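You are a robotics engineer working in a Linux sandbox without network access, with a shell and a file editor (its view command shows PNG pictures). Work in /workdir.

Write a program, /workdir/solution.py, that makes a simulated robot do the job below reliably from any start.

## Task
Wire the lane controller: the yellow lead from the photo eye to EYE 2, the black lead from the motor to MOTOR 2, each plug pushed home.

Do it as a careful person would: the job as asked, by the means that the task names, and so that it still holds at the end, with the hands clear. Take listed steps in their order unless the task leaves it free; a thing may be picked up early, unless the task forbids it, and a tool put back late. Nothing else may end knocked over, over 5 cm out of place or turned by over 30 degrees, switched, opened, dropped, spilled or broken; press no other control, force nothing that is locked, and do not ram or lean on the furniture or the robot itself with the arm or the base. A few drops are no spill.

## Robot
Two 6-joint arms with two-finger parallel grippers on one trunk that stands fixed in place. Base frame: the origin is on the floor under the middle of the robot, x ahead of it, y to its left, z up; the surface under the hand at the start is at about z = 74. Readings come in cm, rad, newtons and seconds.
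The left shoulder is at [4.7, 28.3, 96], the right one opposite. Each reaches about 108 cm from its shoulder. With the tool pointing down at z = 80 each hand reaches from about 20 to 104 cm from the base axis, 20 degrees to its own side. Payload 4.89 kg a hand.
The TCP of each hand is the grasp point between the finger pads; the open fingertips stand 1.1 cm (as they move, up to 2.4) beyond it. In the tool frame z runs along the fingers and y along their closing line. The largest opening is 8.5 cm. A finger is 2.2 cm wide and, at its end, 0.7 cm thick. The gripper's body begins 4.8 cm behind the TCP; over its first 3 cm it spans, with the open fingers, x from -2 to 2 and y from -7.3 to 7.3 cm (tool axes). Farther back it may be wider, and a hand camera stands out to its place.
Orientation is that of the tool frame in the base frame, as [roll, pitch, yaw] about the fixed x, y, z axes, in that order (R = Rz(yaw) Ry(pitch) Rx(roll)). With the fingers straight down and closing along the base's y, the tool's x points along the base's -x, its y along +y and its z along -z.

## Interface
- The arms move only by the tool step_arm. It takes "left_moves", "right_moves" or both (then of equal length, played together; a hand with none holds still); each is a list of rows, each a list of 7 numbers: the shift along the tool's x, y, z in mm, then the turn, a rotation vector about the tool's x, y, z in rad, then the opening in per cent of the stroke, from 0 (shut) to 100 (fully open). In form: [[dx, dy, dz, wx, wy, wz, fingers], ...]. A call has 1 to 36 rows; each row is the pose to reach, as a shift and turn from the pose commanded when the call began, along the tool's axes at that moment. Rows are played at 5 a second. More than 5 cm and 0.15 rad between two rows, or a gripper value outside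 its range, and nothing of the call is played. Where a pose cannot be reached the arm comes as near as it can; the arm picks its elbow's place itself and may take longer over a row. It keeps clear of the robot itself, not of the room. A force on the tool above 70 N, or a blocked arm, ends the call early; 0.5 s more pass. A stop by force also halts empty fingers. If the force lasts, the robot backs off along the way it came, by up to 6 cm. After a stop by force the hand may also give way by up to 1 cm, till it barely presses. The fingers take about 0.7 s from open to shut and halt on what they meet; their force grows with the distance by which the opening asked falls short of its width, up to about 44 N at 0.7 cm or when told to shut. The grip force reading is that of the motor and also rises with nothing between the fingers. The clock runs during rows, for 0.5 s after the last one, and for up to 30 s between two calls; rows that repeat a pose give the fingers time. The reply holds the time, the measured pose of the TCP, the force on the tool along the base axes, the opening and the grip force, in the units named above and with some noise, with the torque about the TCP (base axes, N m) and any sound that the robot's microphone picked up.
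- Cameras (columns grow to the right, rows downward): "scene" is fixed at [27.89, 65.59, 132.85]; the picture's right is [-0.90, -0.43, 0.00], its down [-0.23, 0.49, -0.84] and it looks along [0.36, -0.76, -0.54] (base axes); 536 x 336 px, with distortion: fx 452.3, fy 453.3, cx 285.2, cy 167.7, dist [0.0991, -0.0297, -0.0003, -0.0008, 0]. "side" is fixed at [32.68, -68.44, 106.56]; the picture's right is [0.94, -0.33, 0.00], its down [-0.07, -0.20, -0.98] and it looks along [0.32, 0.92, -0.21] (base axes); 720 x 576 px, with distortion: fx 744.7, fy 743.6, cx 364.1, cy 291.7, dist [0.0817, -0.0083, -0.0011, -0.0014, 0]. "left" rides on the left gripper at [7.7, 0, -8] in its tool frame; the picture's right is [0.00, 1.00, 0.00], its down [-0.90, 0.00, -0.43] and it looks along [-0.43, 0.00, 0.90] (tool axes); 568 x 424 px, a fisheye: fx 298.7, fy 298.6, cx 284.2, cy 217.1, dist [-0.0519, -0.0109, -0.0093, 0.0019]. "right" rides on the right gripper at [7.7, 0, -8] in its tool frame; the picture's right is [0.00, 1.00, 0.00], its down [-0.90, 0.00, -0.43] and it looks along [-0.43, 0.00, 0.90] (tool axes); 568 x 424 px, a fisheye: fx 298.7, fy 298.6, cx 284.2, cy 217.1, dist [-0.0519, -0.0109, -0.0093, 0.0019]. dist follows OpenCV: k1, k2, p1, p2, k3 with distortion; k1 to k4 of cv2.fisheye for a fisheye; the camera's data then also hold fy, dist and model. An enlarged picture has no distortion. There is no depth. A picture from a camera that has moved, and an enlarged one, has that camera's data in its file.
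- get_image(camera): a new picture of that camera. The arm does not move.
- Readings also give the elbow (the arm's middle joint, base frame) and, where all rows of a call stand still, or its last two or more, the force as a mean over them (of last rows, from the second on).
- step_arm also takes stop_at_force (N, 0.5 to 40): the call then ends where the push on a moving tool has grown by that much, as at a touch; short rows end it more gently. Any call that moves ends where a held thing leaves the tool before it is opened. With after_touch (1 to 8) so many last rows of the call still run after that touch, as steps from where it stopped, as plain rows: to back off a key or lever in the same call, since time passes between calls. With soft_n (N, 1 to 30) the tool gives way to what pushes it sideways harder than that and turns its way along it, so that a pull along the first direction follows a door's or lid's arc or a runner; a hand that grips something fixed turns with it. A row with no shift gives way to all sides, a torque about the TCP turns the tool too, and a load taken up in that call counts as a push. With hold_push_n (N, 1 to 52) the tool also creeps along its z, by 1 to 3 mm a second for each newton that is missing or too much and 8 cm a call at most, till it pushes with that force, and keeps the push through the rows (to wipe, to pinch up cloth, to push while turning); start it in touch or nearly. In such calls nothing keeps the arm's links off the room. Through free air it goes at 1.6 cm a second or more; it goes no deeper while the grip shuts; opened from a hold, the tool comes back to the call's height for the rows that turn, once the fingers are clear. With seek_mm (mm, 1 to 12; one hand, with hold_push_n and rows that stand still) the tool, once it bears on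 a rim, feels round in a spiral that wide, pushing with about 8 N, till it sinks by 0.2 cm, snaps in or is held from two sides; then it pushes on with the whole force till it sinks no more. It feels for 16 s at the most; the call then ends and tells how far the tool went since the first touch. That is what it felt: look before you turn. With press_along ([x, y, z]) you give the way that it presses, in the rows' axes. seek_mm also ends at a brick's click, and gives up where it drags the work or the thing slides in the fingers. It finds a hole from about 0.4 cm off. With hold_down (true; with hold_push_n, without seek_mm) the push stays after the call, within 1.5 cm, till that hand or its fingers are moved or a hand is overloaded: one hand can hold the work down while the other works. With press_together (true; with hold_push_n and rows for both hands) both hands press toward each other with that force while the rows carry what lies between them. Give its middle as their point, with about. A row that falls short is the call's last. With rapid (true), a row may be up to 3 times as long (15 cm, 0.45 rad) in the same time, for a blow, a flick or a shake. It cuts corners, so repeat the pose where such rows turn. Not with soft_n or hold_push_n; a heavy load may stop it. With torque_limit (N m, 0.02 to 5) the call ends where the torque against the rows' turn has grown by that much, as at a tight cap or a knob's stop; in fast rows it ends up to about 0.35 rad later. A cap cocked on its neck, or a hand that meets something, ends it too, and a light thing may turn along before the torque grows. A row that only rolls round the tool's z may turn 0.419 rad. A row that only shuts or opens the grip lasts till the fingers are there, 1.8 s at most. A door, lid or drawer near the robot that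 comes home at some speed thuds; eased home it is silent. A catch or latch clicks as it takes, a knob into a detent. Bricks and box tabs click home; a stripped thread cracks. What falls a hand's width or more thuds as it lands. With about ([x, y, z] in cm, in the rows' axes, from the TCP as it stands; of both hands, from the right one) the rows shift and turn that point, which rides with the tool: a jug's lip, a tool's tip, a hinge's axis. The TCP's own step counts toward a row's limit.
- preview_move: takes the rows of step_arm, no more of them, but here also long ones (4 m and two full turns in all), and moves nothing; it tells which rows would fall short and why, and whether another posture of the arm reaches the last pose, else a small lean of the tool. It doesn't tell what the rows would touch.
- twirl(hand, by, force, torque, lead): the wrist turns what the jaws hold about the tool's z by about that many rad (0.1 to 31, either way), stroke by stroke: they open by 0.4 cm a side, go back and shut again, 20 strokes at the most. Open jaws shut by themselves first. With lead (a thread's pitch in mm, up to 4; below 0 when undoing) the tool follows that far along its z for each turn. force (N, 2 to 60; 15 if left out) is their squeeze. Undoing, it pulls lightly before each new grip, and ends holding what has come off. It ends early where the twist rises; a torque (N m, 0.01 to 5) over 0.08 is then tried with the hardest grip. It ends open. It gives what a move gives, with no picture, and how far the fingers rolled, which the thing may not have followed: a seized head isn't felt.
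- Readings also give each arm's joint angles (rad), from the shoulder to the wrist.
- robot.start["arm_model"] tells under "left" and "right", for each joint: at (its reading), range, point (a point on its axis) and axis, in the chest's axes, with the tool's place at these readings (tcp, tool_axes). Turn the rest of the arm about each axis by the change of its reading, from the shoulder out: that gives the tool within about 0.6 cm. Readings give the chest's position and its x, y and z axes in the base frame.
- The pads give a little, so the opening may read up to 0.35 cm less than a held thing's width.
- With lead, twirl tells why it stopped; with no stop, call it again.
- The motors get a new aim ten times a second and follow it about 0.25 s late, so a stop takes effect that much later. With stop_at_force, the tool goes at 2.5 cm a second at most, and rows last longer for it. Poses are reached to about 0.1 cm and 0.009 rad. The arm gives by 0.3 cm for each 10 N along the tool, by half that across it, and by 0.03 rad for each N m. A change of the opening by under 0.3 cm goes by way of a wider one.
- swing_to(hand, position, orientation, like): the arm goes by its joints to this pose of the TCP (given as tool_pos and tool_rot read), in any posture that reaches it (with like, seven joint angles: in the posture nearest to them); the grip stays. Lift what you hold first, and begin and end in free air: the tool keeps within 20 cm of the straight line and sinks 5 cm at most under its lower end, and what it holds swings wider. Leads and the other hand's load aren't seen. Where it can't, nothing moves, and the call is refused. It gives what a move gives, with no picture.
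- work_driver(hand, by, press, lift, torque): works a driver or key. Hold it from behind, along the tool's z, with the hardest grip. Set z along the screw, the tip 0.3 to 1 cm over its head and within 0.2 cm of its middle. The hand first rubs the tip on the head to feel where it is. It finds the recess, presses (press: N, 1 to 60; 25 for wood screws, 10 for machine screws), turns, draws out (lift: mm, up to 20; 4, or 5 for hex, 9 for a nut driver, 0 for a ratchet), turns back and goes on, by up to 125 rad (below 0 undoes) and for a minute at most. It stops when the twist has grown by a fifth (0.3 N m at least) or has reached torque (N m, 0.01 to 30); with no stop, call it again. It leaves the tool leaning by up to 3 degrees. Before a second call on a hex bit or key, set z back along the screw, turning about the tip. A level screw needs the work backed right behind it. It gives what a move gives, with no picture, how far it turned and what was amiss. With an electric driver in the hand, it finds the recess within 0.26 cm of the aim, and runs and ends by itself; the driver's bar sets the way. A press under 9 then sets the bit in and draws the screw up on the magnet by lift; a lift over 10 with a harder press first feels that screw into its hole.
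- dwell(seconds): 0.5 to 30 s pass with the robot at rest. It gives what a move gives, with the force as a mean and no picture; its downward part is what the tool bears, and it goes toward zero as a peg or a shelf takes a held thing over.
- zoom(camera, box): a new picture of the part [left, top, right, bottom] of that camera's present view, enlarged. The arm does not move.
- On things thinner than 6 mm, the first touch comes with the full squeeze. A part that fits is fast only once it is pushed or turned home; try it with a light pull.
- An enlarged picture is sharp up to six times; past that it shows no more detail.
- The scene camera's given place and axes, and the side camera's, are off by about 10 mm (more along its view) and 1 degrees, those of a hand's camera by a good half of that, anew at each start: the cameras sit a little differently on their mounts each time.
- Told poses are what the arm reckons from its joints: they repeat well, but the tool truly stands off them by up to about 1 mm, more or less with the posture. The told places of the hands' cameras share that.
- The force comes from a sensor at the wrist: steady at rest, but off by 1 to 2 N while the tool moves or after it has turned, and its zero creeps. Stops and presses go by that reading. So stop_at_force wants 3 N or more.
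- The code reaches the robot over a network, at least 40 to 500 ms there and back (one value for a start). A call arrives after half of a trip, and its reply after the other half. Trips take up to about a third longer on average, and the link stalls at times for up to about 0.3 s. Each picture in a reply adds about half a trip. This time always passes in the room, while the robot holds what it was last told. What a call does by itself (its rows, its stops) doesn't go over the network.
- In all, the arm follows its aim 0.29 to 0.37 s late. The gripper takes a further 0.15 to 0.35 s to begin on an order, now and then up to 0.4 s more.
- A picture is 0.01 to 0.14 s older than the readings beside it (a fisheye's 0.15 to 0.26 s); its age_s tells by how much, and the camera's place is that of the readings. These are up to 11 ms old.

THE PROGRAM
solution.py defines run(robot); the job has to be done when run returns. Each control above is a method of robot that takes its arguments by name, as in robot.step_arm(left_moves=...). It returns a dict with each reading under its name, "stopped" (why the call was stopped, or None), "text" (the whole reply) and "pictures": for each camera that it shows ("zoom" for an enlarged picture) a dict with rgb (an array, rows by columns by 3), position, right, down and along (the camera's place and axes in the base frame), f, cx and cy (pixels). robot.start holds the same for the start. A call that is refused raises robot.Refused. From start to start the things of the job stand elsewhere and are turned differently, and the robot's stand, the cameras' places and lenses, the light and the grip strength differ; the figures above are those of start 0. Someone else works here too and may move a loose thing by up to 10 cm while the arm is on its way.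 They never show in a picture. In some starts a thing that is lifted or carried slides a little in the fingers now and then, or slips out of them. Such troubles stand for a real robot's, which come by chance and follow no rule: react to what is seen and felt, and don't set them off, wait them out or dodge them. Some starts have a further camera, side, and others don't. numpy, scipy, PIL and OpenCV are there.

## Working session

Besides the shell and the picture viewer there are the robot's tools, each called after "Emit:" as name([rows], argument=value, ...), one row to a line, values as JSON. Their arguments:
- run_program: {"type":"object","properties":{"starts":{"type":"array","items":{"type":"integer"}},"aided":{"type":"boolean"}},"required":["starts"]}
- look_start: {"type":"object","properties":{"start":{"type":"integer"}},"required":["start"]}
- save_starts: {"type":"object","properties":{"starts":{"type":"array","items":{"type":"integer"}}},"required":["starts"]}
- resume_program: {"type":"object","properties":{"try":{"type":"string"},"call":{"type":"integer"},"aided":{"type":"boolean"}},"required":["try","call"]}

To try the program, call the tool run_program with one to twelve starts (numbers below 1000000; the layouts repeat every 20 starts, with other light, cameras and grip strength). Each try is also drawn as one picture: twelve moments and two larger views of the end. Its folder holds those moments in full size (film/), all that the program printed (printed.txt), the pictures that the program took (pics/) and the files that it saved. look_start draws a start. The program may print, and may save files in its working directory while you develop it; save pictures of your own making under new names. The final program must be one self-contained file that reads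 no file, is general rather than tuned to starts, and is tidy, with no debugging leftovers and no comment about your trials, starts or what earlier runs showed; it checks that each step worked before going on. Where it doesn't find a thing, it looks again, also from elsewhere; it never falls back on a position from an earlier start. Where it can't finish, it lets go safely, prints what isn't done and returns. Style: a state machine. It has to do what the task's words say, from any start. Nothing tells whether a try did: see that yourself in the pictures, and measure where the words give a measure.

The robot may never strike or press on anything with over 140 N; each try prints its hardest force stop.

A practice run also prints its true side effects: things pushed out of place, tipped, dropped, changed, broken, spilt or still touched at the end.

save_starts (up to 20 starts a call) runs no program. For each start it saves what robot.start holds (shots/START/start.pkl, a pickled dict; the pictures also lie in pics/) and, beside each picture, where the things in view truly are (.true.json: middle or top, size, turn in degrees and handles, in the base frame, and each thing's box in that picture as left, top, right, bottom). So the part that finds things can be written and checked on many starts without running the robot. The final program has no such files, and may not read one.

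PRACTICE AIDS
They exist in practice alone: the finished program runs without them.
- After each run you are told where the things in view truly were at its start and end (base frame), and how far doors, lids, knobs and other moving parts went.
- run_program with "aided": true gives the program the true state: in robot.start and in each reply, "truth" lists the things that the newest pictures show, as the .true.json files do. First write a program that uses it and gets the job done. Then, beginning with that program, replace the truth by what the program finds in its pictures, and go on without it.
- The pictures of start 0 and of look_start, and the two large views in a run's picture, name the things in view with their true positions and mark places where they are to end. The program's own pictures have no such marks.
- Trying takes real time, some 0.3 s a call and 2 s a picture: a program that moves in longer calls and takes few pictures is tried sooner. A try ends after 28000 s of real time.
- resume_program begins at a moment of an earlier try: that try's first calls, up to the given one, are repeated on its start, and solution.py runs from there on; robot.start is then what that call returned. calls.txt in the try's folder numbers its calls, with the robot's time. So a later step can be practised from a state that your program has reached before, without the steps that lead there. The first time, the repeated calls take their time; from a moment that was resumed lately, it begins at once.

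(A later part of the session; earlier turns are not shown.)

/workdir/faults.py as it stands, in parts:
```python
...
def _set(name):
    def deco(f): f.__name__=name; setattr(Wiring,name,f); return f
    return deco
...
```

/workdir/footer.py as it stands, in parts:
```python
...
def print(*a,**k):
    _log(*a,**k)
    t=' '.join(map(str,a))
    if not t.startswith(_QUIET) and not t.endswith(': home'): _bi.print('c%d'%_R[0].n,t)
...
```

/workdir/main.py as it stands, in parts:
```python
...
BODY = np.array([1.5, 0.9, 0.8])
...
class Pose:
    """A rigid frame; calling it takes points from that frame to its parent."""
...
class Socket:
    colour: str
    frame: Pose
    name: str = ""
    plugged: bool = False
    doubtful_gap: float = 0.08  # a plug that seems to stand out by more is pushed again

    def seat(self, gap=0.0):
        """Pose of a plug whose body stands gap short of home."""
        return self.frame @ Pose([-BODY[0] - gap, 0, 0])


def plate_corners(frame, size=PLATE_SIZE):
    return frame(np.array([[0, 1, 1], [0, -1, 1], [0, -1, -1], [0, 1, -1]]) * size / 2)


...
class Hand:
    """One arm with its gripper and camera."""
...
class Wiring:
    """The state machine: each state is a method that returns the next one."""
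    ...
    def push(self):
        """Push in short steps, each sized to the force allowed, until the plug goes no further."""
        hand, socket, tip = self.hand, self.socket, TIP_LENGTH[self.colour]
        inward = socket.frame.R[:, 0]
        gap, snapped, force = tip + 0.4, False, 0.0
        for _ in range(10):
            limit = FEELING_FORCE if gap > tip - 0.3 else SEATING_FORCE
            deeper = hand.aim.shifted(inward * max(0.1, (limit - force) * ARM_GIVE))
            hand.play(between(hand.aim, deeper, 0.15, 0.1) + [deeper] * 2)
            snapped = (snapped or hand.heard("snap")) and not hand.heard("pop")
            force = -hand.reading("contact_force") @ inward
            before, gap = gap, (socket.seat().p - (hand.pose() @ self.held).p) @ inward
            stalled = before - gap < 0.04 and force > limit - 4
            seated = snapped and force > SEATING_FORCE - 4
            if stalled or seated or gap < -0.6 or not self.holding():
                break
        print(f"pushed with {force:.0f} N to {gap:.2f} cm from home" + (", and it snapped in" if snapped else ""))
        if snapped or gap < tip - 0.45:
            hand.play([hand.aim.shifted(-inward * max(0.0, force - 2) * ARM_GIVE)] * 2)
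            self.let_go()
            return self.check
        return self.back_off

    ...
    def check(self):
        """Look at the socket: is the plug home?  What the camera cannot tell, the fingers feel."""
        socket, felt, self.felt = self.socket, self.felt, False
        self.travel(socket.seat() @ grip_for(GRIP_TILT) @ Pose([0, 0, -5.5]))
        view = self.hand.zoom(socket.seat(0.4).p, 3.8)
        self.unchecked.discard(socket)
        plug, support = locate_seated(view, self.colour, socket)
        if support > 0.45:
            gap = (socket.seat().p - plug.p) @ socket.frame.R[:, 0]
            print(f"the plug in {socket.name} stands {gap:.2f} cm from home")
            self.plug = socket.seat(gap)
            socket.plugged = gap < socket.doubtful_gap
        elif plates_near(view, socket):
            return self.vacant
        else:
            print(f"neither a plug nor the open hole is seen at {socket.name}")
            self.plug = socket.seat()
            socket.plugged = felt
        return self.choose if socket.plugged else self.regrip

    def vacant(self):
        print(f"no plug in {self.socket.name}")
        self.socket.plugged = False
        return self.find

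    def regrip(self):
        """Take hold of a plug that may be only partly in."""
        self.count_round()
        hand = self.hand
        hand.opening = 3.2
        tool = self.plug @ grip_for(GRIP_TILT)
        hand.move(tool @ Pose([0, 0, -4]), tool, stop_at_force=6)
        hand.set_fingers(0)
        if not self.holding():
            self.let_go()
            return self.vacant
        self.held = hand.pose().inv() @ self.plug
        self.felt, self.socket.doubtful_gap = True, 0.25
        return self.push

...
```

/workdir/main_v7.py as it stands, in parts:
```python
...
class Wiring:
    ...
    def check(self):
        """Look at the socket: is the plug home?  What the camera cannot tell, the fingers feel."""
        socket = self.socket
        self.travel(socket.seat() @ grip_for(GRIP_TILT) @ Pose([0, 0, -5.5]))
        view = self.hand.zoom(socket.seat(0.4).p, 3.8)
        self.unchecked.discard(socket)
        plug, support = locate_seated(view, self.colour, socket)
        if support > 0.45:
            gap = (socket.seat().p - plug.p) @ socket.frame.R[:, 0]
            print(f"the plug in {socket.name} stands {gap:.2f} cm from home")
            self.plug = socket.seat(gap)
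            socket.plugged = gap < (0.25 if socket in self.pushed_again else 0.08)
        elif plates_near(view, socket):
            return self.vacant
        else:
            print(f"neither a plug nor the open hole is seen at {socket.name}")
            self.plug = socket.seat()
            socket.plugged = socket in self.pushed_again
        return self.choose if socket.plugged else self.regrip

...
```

```bash
cd /workdir && python3 - <<'EOF'
s=open('main.py').read()
def rep(a,b):
    global s
    assert s.count(a)==1,(s.count(a),a); s=s.replace(a,b)
rep('''    doubtful_gap: float = 0.08  # a plug that seems to stand out by more is pushed again
''','''    snapped: bool = False
    regrips: int = 0
''')
rep('''        return self.frame @ Pose([-BODY[0] - gap, 0, 0])
''','''        return self.frame @ Pose([-BODY[0] - gap, 0, 0])

    def is_home(self, gap):
        """Is a plug seen at that gap home?  Without a snap, or in doubt, it must first be pushed again."""
        return (self.snapped or self.regrips >= 2) and gap < (0.25 if self.regrips else 0.08)
''')
rep("socket.plugged = gap < socket.doubtful_gap","socket.plugged = socket.is_home(gap)")
rep("socket.plugged = felt\n","socket.plugged = felt and socket.is_home(0.0)\n")
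rep('''        print(f"no plug in {self.socket.name}")
        self.socket.plugged = False
''','''        socket = self.socket
        print(f"no plug in {socket.name}")
        socket.plugged, socket.snapped, socket.regrips = False, False, 0
''')
rep('''        self.felt, self.socket.doubtful_gap = True, 0.25
''','''        self.felt = True
        self.socket.regrips += 1
''')
rep('''        if snapped or gap < tip - 0.45:
''','''        socket.snapped |= snapped
        if snapped or gap < tip - 0.45:
''')
open('main.py','w').write(s)
print(max(map(len,s.split('\n'))))
EOF
cat >> faults.py <<'EOF'
_heard=Hand.heard; _push=Wiring.push
@_set('push')
def _p(w):
    Hand.heard=(lambda h,s:False) if w.socket.name in FAULTS.get('deaf',()) else _heard
    return _push(w)
EOF
(cat main.py footer.py faults.py; echo "FAULTS=dict(half=('the photo eye','MOTOR 2'),deaf=('the motor',),blind=('EYE 2',),pull=True)") > solution.py; python3 -c "import solution"
```

```text
119
```

Emit:
run_program(starts=[9116,9101], aided=true)

```text
start 9116: the program ran to its end; ended at 365 s after 224 calls; force stops 0; side effects: none; picture: runs/036_start9116/film.png
truly, at the start (base frame, cm): yellow lead middle [59.8, 16.6, 74.3]; yellow plug middle [70.7, 23.2, 74.8], turned -97.0 degrees; yellow plug middle [68.7, 7.4, 74.8], turned -97.0 degrees; black lead middle [52.1, -10.2, 74.3]; black plug middle [61.6, -19.6, 74.8], turned -92.0 degrees; black plug middle [62.3, -1.6, 74.8], turned -92.0 degrees
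truly, at the end (base frame, cm): yellow lead middle [68.3, 13.7, 76.5]; yellow plug middle [77.5, 24.0, 78.0], turned -90.0 degrees; yellow plug middle [77.5, 3.5, 78.0], turned -90.0 degrees; black lead middle [67.5, -16.9, 76.0]; black plug middle [77.4, -25.0, 78.0], turned -90.0 degrees; black plug middle [77.4, -8.8, 78.0], turned -90.0 degrees
c34 FAULT half
c74 FAULT blind
c74 neither a plug nor the open hole is seen at EYE 2
c83 FAULT blind
c83 neither a plug nor the open hole is seen at EYE 2
c152 FAULT half
c170 FAULT pull
c181 FAULT blind
c181 neither a plug nor the open hole is seen at EYE 2
c185 no plug in EYE 2
c207 FAULT blind
c207 neither a plug nor the open hole is seen at EYE 2
c216 FAULT blind
c216 neither a plug nor the open hole is seen at EYE 2

start 9101: the program ran to its end; ended at 347 s after 224 calls; force stops 0; side effects: none; picture: runs/036_start9101/film.png
truly, at the start (base frame, cm): yellow lead middle [56.3, 14.0, 74.3]; yellow plug middle [63.9, 24.3, 74.8], turned -75.0 degrees; yellow plug middle [68.0, 8.8, 74.8], turned -75.0 degrees; black lead middle [55.5, -10.3, 74.3]; black plug middle [68.5, -13.3, 74.8], turned -61.0 degrees; black plug middle [59.9, 2.4, 74.8], turned -61.0 degrees
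truly, at the end (base frame, cm): yellow lead middle [63.4, 18.7, 76.5]; yellow plug middle [72.5, 29.0, 78.0], turned -90.0 degrees; yellow plug middle [72.5, 8.5, 78.0], turned -90.0 degrees; black lead middle [62.5, -12.0, 76.0]; black plug middle [72.4, -20.0, 78.0], turned -90.0 degrees; black plug middle [72.4, -3.8, 78.0], turned -90.0 degrees
c34 FAULT half
c74 FAULT blind
c74 neither a plug nor the open hole is seen at EYE 2
c83 FAULT blind
c83 neither a plug nor the open hole is seen at EYE 2
c152 FAULT half
c170 FAULT pull
c181 FAULT blind
c181 neither a plug nor the open hole is seen at EYE 2
c185 no plug in EYE 2
c207 FAULT blind
c207 neither a plug nor the open hole is seen at EYE 2
c216 FAULT blind
c216 neither a plug nor the open hole is seen at EYE 2
```

```bash
cd /workdir && grep "pushed\|motor stands" runs/036_start9116/log.txt | sed -n 4,11p; cp main.py main_v9.py; cp main.py solution.py; python3 -c "import solution"; md5sum main.py solution.py
```

```text
pushed with 26 N to -0.06 cm from home
the plug in the motor stands -0.03 cm from home
pushed with 25 N to -0.04 cm from home
the plug in the motor stands -0.05 cm from home
pushed with 26 N to -0.06 cm from home
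the plug in the motor stands -0.03 cm from home
pushed with 24 N to -0.07 cm from home, and it snapped in
pushed with 24 N to -0.03 cm from home, and it snapped in
48720cd5e44437449ba43bd7d3c5f418  main.py
48720cd5e44437449ba43bd7d3c5f418  solution.py
```

Emit:
run_program(starts=[12000,12001,12002,12003,12004,12005,12006,12007,12008,12009])

```text
start 12000: the program ran to its end; ended at 212 s after 139 calls; force stops 0; side effects: none; picture: runs/037_start12000/film.png
truly, at the start (base frame, cm): yellow lead middle [50.9, 19.0, 74.3]; yellow plug middle [63.5, 21.1, 74.8], turned -119.0 degrees; yellow plug middle [55.6, 7.1, 74.8], turned -119.0 degrees; black lead middle [57.8, -9.1, 74.3]; black plug middle [67.7, -18.1, 74.8], turned -90.0 degrees; black plug middle [67.7, -0.1, 74.8], turned -90.0 degrees
truly, at the end (base frame, cm): yellow lead middle [63.3, 18.7, 76.5]; yellow plug middle [72.5, 29.0, 78.0], turned -89.0 degrees; yellow plug middle [72.5, 8.5, 78.0], turned -90.0 degrees; black lead middle [62.5, -11.9, 76.0]; black plug middle [72.4, -20.0, 78.0], turned -90.0 degrees; black plug middle [72.4, -3.8, 78.0], turned -90.0 degrees
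socket of the photo eye at [73.93 28.91 78.04], heading 0.1 deg
socket of EYE 2 at [73.92  8.43 78.05], heading -0.0 deg
yellow plug for the photo eye at [63.38 21.02 74.79], heading -29 deg
pushed with 26 N to 0.01 cm from home, and it snapped in
the plug in the photo eye stands 0.02 cm from home
yellow plug for EYE 2 at [55.99  7.31 74.79], heading -57 deg
pushed with 25 N to -0.01 cm from home, and it snapped in
the plug in EYE 2 stands -0.02 cm from home
socket of the motor at [ 74.03 -20.19  77.85], heading -0.1 deg
socket of MOTOR 2 at [74.   -3.98 77.85], heading -0.0 deg
black plug for the motor at [ 67.82 -18.29  74.61], heading -0 deg
pushed with 25 N to -0.06 cm from home, and it snapped in
the plug in the motor stands -0.01 cm from home
black plug for MOTOR 2 at [67.89 -0.41 74.63], heading 7 deg
pushed with 25 N to -0.10 cm from home, and it snapped in
the plug in MOTOR 2 stands -0.04 cm from home
the plug in the motor stands 0.02 cm from home
the plug in the photo eye stands 0.03 cm from home
the plug in EYE 2 stands 0.01 cm from home
yellow plug in the photo eye: home
yellow plug in EYE 2: home
black plug in the motor: home
black plug in MOTOR 2: home

start 12001: the program ran to its end; ended at 260 s after 139 calls; force stops 0; side effects: none; picture: runs/037_start12001/film.png
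truly, at the start (base frame, cm): yellow lead middle [56.3, 14.0, 74.3]; yellow plug middle [63.9, 24.3, 74.8], turned -75.0 degrees; yellow plug middle [68.0, 8.8, 74.8], turned -75.0 degrees; black lead middle [55.5, -10.3, 74.3]; black plug middle [68.5, -13.3, 74.8], turned -61.0 degrees; black plug middle [59.9, 2.4, 74.8], turned -61.0 degrees
truly, at the end (base frame, cm): yellow lead middle [63.4, 18.7, 76.5]; yellow plug middle [72.5, 29.0, 78.0], turned -90.0 degrees; yellow plug middle [72.5, 8.5, 78.0], turned -90.0 degrees; black lead middle [62.5, -11.9, 75.9]; black plug middle [72.4, -20.0, 78.0], turned -90.0 degrees; black plug middle [72.4, -3.8, 78.0], turned -90.0 degrees
socket of the photo eye at [74.03 28.93 78.03], heading 0.1 deg
socket of EYE 2 at [74.02  8.44 78.05], heading -0.0 deg
yellow plug for the photo eye at [63.92 24.23 74.83], heading 15 deg
pushed with 25 N to -0.04 cm from home, and it snapped in
the plug in the photo eye stands 0.00 cm from home
yellow plug for EYE 2 at [68.03  9.36 74.85], heading -16 deg
pushed with 24 N to -0.03 cm from home, and it snapped in
the plug in EYE 2 stands 0.01 cm from home
socket of the motor at [ 74.03 -20.18  77.89], heading -0.0 deg
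socket of MOTOR 2 at [74.05 -3.99 77.89], heading -0.0 deg
black plug for the motor at [ 68.71 -13.4   74.65], heading 29 deg
pushed with 27 N to -0.11 cm from home, and it snapped in
the plug in the motor stands -0.06 cm from home
black plug for MOTOR 2 at [60.15  2.27 74.68], heading 37 deg
pushed with 24 N to -0.08 cm from home, and it snapped in
the plug in MOTOR 2 stands 0.01 cm from home
the plug in the motor stands -0.06 cm from home
the plug in the photo eye stands 0.02 cm from home
the plug in EYE 2 stands 0.01 cm from home
yellow plug in the photo eye: home
yellow plug in EYE 2: home
black plug in the motor: home
black plug in MOTOR 2: home

start 12002: the program ran to its end; ended at 231 s after 149 calls; force stops 0; side effects: none; picture: runs/037_start12002/film.png
truly, at the start (base frame, cm): yellow lead middle [62.4, 13.3, 74.3]; yellow plug middle [74.1, 18.3, 74.8], turned -106.0 degrees; yellow plug middle [69.8, 2.9, 74.8], turned -106.0 degrees; black lead middle [72.3, -13.9, 74.3]; black plug middle [85.1, -18.1, 74.8], turned -66.0 degrees; black plug middle [77.8, -1.6, 74.8], turned -66.0 degrees
truly, at the end (base frame, cm): yellow lead middle [73.4, 13.7, 76.5]; yellow plug middle [82.5, 24.0, 78.0], turned -90.0 degrees; yellow plug middle [82.5, 3.5, 78.0], turned -90.0 degrees; black lead middle [72.5, -16.9, 76.0]; black plug middle [82.4, -25.0, 78.0], turned -90.0 degrees; black plug middle [82.4, -8.8, 78.0], turned -90.0 degrees
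socket of the photo eye at [84.03 23.81 77.95], heading -0.1 deg
socket of EYE 2 at [83.96  3.35 77.95], heading -0.1 deg
yellow plug for the photo eye at [74.02 18.13 74.71], heading -16 deg
pushed with 25 N to -0.12 cm from home, and it snapped in
the plug in the photo eye stands -0.03 cm from home
yellow plug for EYE 2 at [69.93  3.04 74.7 ], heading -40 deg
pushed with 24 N to -0.16 cm from home, and it snapped in
the plug in EYE 2 stands -0.03 cm from home
socket of the motor at [ 84.09 -25.    77.91], heading 0.0 deg
socket of MOTOR 2 at [84.07 -8.83 77.92], heading 0.0 deg
black plug for the motor at [ 85.33 -18.1   74.69], heading 24 deg
drawing the black lead into the open
black plug for the motor at [ 73.28 -24.69  74.68], heading 20 deg
pushed with 22 N to -0.01 cm from home, and it snapped in
the plug in the motor stands -0.01 cm from home
black plug for MOTOR 2 at [74.56 -6.77 74.7 ], heading 10 deg
pushed with 25 N to -0.02 cm from home, and it snapped in
the plug in MOTOR 2 stands 0.02 cm from home
the plug in the motor stands 0.01 cm from home
the plug in the photo eye stands -0.02 cm from home
the plug in EYE 2 stands -0.05 cm from home
yellow plug in the photo eye: home
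yellow plug in EYE 2: home
black plug in the motor: home
black plug in MOTOR 2: home

start 12003: the program ran to its end; ended at 269 s after 137 calls; force stops 0; side effects: none; picture: runs/037_start12003/film.png
truly, at the start (base frame, cm): yellow lead middle [55.7, 14.9, 74.3]; yellow plug middle [65.6, 23.0, 74.8], turned -90.0 degrees; yellow plug middle [65.7, 7.0, 74.8], turned -90.0 degrees; black lead middle [63.4, -11.5, 74.3]; black plug middle [75.0, -18.1, 74.8], turned -77.0 degrees; black plug middle [71.0, -0.5, 74.8], turned -77.0 degrees
truly, at the end (base frame, cm): yellow lead middle [73.4, 23.8, 76.3]; yellow plug middle [82.5, 34.0, 78.0], turned -90.0 degrees; yellow plug middle [82.5, 13.5, 78.0], turned -90.0 degrees; black lead middle [72.5, -6.9, 76.0]; black plug middle [82.4, -15.0, 78.0], turned -90.0 degrees; black plug middle [82.4, 1.2, 78.0], turned -90.0 degrees
socket of the photo eye at [84.02 33.97 78.07], heading 0.1 deg
socket of EYE 2 at [83.96 13.46 78.1 ], heading 0.1 deg
yellow plug for the photo eye at [65.5  22.96 74.85], heading 0 deg
pushed with 26 N to -0.02 cm from home, and it snapped in
the plug in the photo eye stands 0.01 cm from home
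yellow plug for EYE 2 at [66.29  9.07 74.84], heading -71 deg
pushed with 23 N to -0.05 cm from home, and it snapped in
the plug in EYE 2 stands 0.01 cm from home
socket of the motor at [ 83.95 -15.06  78.01], heading 0.0 deg
socket of MOTOR 2 at [83.92  1.14 78.03], heading -0.0 deg
black plug for the motor at [ 75.14 -18.09  74.77], heading 13 deg
pushed with 22 N to -0.08 cm from home, and it snapped in
the plug in the motor stands -0.03 cm from home
black plug for MOTOR 2 at [71.1  -0.32 74.82], heading 3 deg
pushed with 22 N to -0.05 cm from home, and it snapped in
the plug in MOTOR 2 stands -0.02 cm from home
the plug in the motor stands -0.01 cm from home
the plug in the photo eye stands 0.01 cm from home
the plug in EYE 2 stands 0.04 cm from home
yellow plug in the photo eye: home
yellow plug in EYE 2: home
black plug in the motor: home
black plug in MOTOR 2: home

start 12004: the program ran to its end; ended at 213 s after 148 calls; force stops 0; side effects: none; picture: runs/037_start12004/film.png
truly, at the start (base frame, cm): yellow lead middle [52.3, 24.7, 74.3]; yellow plug middle [63.0, 31.6, 74.8], turned -96.0 degrees; yellow plug middle [61.3, 15.7, 74.8], turned -96.0 degrees; black lead middle [57.0, -5.1, 74.3]; black plug middle [70.2, -7.8, 74.8], turned -59.0 degrees; black plug middle [61.0, 7.7, 74.8], turned -59.0 degrees
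truly, at the end (base frame, cm): yellow lead middle [63.4, 23.8, 76.4]; yellow plug middle [72.5, 34.0, 78.0], turned -90.0 degrees; yellow plug middle [72.5, 13.5, 78.0], turned -90.0 degrees; black lead middle [62.5, -6.9, 76.0]; black plug middle [72.4, -15.0, 78.0], turned -90.0 degrees; black plug middle [72.4, 1.2, 78.0], turned -90.0 degrees
socket of the photo eye at [74.   33.9  78.04], heading -0.0 deg
socket of EYE 2 at [73.93 13.42 78.07], heading -0.2 deg
yellow plug for the photo eye at [62.98 31.51 74.83], heading -6 deg
pushed with 24 N to 0.06 cm from home, and it snapped in
the plug in the photo eye stands 0.08 cm from home
pushed with 25 N to 0.07 cm from home
the plug in the photo eye stands 0.06 cm from home
yellow plug for EYE 2 at [61.46 15.78 74.84], heading -26 deg
pushed with 25 N to -0.03 cm from home, and it snapped in
the plug in EYE 2 stands -0.01 cm from home
socket of the motor at [ 73.92 -14.99  77.88], heading 0.0 deg
socket of MOTOR 2 at [73.88  1.21 77.88], heading 0.0 deg
black plug for the motor at [70.22 -7.76 74.66], heading 31 deg
pushed with 26 N to -0.02 cm from home, and it snapped in
the plug in the motor stands -0.02 cm from home
black plug for MOTOR 2 at [61.07  7.66 74.67], heading 35 deg
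pushed with 26 N to -0.04 cm from home, and it snapped in
the plug in MOTOR 2 stands -0.03 cm from home
the plug in the motor stands 0.02 cm from home
the plug in the photo eye stands 0.09 cm from home
the plug in EYE 2 stands -0.01 cm from home
yellow plug in the photo eye: home
yellow plug in EYE 2: home
black plug in the motor: home
black plug in MOTOR 2: home

start 12005: the program ran to its end; ended at 220 s after 139 calls; force stops 0; side effects: none; picture: runs/037_start12005/film.png
truly, at the start (base frame, cm): yellow lead middle [58.8, 9.2, 74.3]; yellow plug middle [68.0, 18.1, 74.8], turned -85.0 degrees; yellow plug middle [69.4, 2.1, 74.8], turned -85.0 degrees; black lead middle [62.6, -18.3, 74.3]; black plug middle [73.7, -25.7, 74.8], turned -82.0 degrees; black plug middle [71.2, -7.9, 74.8], turned -82.0 degrees
truly, at the end (base frame, cm): yellow lead middle [68.3, 8.7, 76.6]; yellow plug middle [77.5, 19.0, 78.0], turned -90.0 degrees; yellow plug middle [77.5, -1.5, 78.1], turned -90.0 degrees; black lead middle [67.5, -21.9, 76.0]; black plug middle [77.4, -30.0, 78.0], turned -90.0 degrees; black plug middle [77.4, -13.8, 78.0], turned -90.0 degrees
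socket of the photo eye at [79.03 19.06 78.09], heading 0.0 deg
socket of EYE 2 at [79.   -1.41 78.15], heading 0.0 deg
yellow plug for the photo eye at [67.97 18.09 74.86], heading 5 deg
pushed with 23 N to -0.04 cm from home, and it snapped in
the plug in the photo eye stands 0.01 cm from home
yellow plug for EYE 2 at [69.45  2.35 74.93], heading -10 deg
pushed with 24 N to -0.07 cm from home, and it snapped in
the plug in EYE 2 stands -0.04 cm from home
socket of the motor at [ 79.04 -29.98  77.99], heading -0.2 deg
socket of MOTOR 2 at [ 79.02 -13.74  78.01], heading -0.1 deg
black plug for the motor at [ 73.86 -25.72  74.76], heading 8 deg
pushed with 27 N to -0.08 cm from home, and it snapped in
the plug in the motor stands -0.00 cm from home
black plug for MOTOR 2 at [71.38 -8.11 74.78], heading 17 deg
pushed with 26 N to -0.06 cm from home, and it snapped in
the plug in MOTOR 2 stands -0.06 cm from home
the plug in the motor stands -0.00 cm from home
the plug in the photo eye stands -0.05 cm from home
the plug in EYE 2 stands -0.02 cm from home
yellow plug in the photo eye: home
yellow plug in EYE 2: home
black plug in the motor: home
black plug in MOTOR 2: home

start 12006: the program ran to its end; ended at 217 s after 139 calls; force stops 0; side effects: none; picture: runs/037_start12006/film.png
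truly, at the start (base frame, cm): yellow lead middle [57.7, 15.5, 74.3]; yellow plug middle [68.4, 22.4, 74.8], turned -96.0 degrees; yellow plug middle [66.7, 6.5, 74.8], turned -96.0 degrees; black lead middle [52.2, -9.3, 74.3]; black plug middle [64.8, -13.7, 74.8], turned -67.0 degrees; black plug middle [57.9, 2.9, 74.8], turned -67.0 degrees
truly, at the end (base frame, cm): yellow lead middle [63.4, 18.7, 76.5]; yellow plug middle [72.5, 29.0, 78.0], turned -90.0 degrees; yellow plug middle [72.5, 8.5, 78.0], turned -90.0 degrees; black lead middle [62.5, -11.9, 76.0]; black plug middle [72.4, -20.0, 78.0], turned -90.0 degrees; black plug middle [72.4, -3.8, 78.0], turned -91.0 degrees
socket of the photo eye at [74.02 28.92 78.08], heading 0.0 deg
socket of EYE 2 at [74.01  8.43 78.08], heading 0.0 deg
yellow plug for the photo eye at [68.36 22.34 74.86], heading -6 deg
pushed with 28 N to -0.05 cm from home, and it snapped in
the plug in the photo eye stands 0.02 cm from home
yellow plug for EYE 2 at [66.85  6.92 74.85], heading -28 deg
pushed with 24 N to -0.03 cm from home, and it snapped in
the plug in EYE 2 stands 0.01 cm from home
socket of the motor at [ 74.09 -20.09  77.84], heading 0.0 deg
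socket of MOTOR 2 at [74.05 -3.91 77.88], heading -0.0 deg
black plug for the motor at [ 65.05 -13.74  74.6 ], heading 23 deg
pushed with 26 N to 0.03 cm from home, and it snapped in
the plug in the motor stands 0.06 cm from home
black plug for MOTOR 2 at [58.3   2.67 74.66], heading 43 deg
pushed with 27 N to -0.06 cm from home, and it snapped in
the plug in MOTOR 2 stands 0.03 cm from home
the plug in the motor stands 0.04 cm from home
the plug in the photo eye stands 0.02 cm from home
the plug in EYE 2 stands 0.01 cm from home
yellow plug in the photo eye: home
yellow plug in EYE 2: home
black plug in the motor: home
black plug in MOTOR 2: home

start 12007: the program ran to its end; ended at 215 s after 145 calls; force stops 0; side effects: none; picture: runs/037_start12007/film.png
truly, at the start (base frame, cm): yellow lead middle [47.6, 0.0, 74.5]; yellow plug middle [57.3, 8.2, 74.8], turned -89.0 degrees; yellow plug middle [57.7, -7.9, 74.8], turned -89.0 degrees; black lead middle [52.2, -11.0, 74.3]; black plug middle [60.6, -21.4, 74.8], turned -99.0 degrees; black plug middle [63.4, -3.6, 74.8], turned -99.0 degrees
truly, at the end (base frame, cm): yellow lead middle [63.4, 8.7, 76.6]; yellow plug middle [72.5, 19.0, 78.0], turned -90.0 degrees; yellow plug middle [72.5, -1.5, 78.0], turned -90.0 degrees; black lead middle [62.5, -21.9, 76.0]; black plug middle [72.4, -30.0, 78.0], turned -90.0 degrees; black plug middle [72.4, -13.8, 78.0], turned -90.0 degrees
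socket of the photo eye at [74.2  19.05 77.97], heading -0.1 deg
socket of EYE 2 at [74.11 -1.41 78.03], heading -0.1 deg
yellow plug for the photo eye at [57.45  8.15 74.72], heading 1 deg
pushed with 13 N to 1.24 cm from home
pushed with 26 N to -0.00 cm from home, and it snapped in
the plug in the photo eye stands 0.03 cm from home
yellow plug for EYE 2 at [58.24 -5.37 74.78], heading -62 deg
pushed with 23 N to -0.09 cm from home, and it snapped in
the plug in EYE 2 stands -0.02 cm from home
socket of the motor at [ 74.04 -30.    77.79], heading -0.3 deg
socket of MOTOR 2 at [ 74.05 -13.78  77.79], heading -0.2 deg
black plug for the motor at [ 60.69 -21.43  74.55], heading -9 deg
pushed with 25 N to -0.04 cm from home, and it snapped in
the plug in the motor stands -0.05 cm from home
black plug for MOTOR 2 at [63.58 -4.92 74.57], heading 39 deg
pushed with 27 N to -0.01 cm from home, and it snapped in
the plug in MOTOR 2 stands -0.02 cm from home
the plug in the motor stands -0.02 cm from home
the plug in the photo eye stands 0.05 cm from home
the plug in EYE 2 stands -0.05 cm from home
yellow plug in the photo eye: home
yellow plug in EYE 2: home
black plug in the motor: home
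black plug in MOTOR 2: home

start 12008: the program ran to its end; ended at 230 s after 150 calls; force stops 0; side effects: none; picture: runs/037_start12008/film.png
truly, at the start (base frame, cm): yellow lead middle [64.0, 15.7, 74.3]; yellow plug middle [76.6, 18.2, 74.8], turned -118.0 degrees; yellow plug middle [69.1, 4.0, 74.8], turned -118.0 degrees; black lead middle [58.5, -23.0, 74.3]; black plug middle [71.9, -24.0, 74.8], turned -52.0 degrees; black plug middle [60.8, -9.8, 74.8], turned -52.0 degrees
truly, at the end (base frame, cm): yellow lead middle [68.4, 13.7, 76.5]; yellow plug middle [77.5, 24.0, 78.0], turned -90.0 degrees; yellow plug middle [77.5, 3.5, 78.0], turned -90.0 degrees; black lead middle [67.5, -16.9, 76.0]; black plug middle [77.4, -25.0, 78.0], turned -90.0 degrees; black plug middle [77.4, -8.8, 78.0], turned -90.0 degrees
socket of the photo eye at [79.15 23.93 78.09], heading -0.0 deg
socket of EYE 2 at [79.08  3.45 78.14], heading -0.0 deg
yellow plug for the photo eye at [76.71 18.13 74.89], heading -28 deg
drawing the yellow lead into the open
yellow plug for the photo eye at [68.93 23.83 74.87], heading -5 deg
pushed with 23 N to 0.01 cm from home, and it snapped in
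the plug in the photo eye stands 0.04 cm from home
yellow plug for EYE 2 at [69.13  4.03 74.9 ], heading -25 deg
pushed with 24 N to -0.07 cm from home, and it snapped in
the plug in EYE 2 stands 0.00 cm from home
socket of the motor at [ 79.23 -25.09  78.02], heading 0.2 deg
socket of MOTOR 2 at [79.19 -8.91 78.04], heading 0.0 deg
black plug for the motor at [ 72.11 -24.04  74.77], heading 38 deg
pushed with 23 N to -0.14 cm from home, and it snapped in
the plug in the motor stands -0.08 cm from home
black plug for MOTOR 2 at [61.08 -9.39 74.81], heading 29 deg
pushed with 24 N to -0.17 cm from home, and it snapped in
the plug in MOTOR 2 stands -0.07 cm from home
the plug in the motor stands -0.08 cm from home
the plug in the photo eye stands 0.05 cm from home
the plug in EYE 2 stands -0.02 cm from home
yellow plug in the photo eye: home
yellow plug in EYE 2: home
black plug in the motor: home
black plug in MOTOR 2: home

start 12009: the program ran to its end; ended at 241 s after 139 calls; force stops 0; side effects: none; picture: runs/037_start12009/film.png
truly, at the start (base frame, cm): yellow lead middle [64.3, 7.5, 74.3]; yellow plug middle [70.4, 18.6, 74.8], turned -68.0 degrees; yellow plug middle [76.5, 3.8, 74.8], turned -68.0 degrees; black lead middle [62.5, -11.8, 74.3]; black plug middle [69.9, -23.0, 74.8], turned -105.0 degrees; black plug middle [74.4, -5.6, 74.8], turned -105.0 degrees
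truly, at the end (base frame, cm): yellow lead middle [73.4, 18.7, 76.5]; yellow plug middle [82.5, 29.0, 78.0], turned -90.0 degrees; yellow plug middle [82.5, 8.5, 78.0], turned -90.0 degrees; black lead middle [72.5, -11.9, 76.1]; black plug middle [82.4, -20.0, 78.0], turned -90.0 degrees; black plug middle [82.4, -3.8, 78.0], turned -90.0 degrees
socket of the photo eye at [84.17 29.05 78.07], heading 0.0 deg
socket of EYE 2 at [84.1   8.56 78.11], heading 0.0 deg
yellow plug for the photo eye at [70.48 18.69 74.85], heading 22 deg
pushed with 27 N to -0.01 cm from home, and it snapped in
the plug in the photo eye stands 0.02 cm from home
yellow plug for EYE 2 at [75.79  6.08 74.88], heading -36 deg
pushed with 28 N to -0.11 cm from home, and it snapped in
the plug in EYE 2 stands -0.01 cm from home
socket of the motor at [ 84.15 -19.91  78.16], heading -0.1 deg
socket of MOTOR 2 at [84.15 -3.69 78.17], heading -0.1 deg
black plug for the motor at [ 70.2  -22.88  74.93], heading -15 deg
pushed with 26 N to -0.04 cm from home, and it snapped in
the plug in the motor stands -0.03 cm from home
black plug for MOTOR 2 at [74.82 -5.44 74.95], heading -10 deg
pushed with 24 N to -0.09 cm from home, and it snapped in
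the plug in MOTOR 2 stands -0.06 cm from home
the plug in the motor stands -0.04 cm from home
the plug in the photo eye stands 0.02 cm from home
the plug in EYE 2 stands -0.04 cm from home
yellow plug in the photo eye: home
yellow plug in EYE 2: home
black plug in the motor: home
black plug in MOTOR 2: home
```

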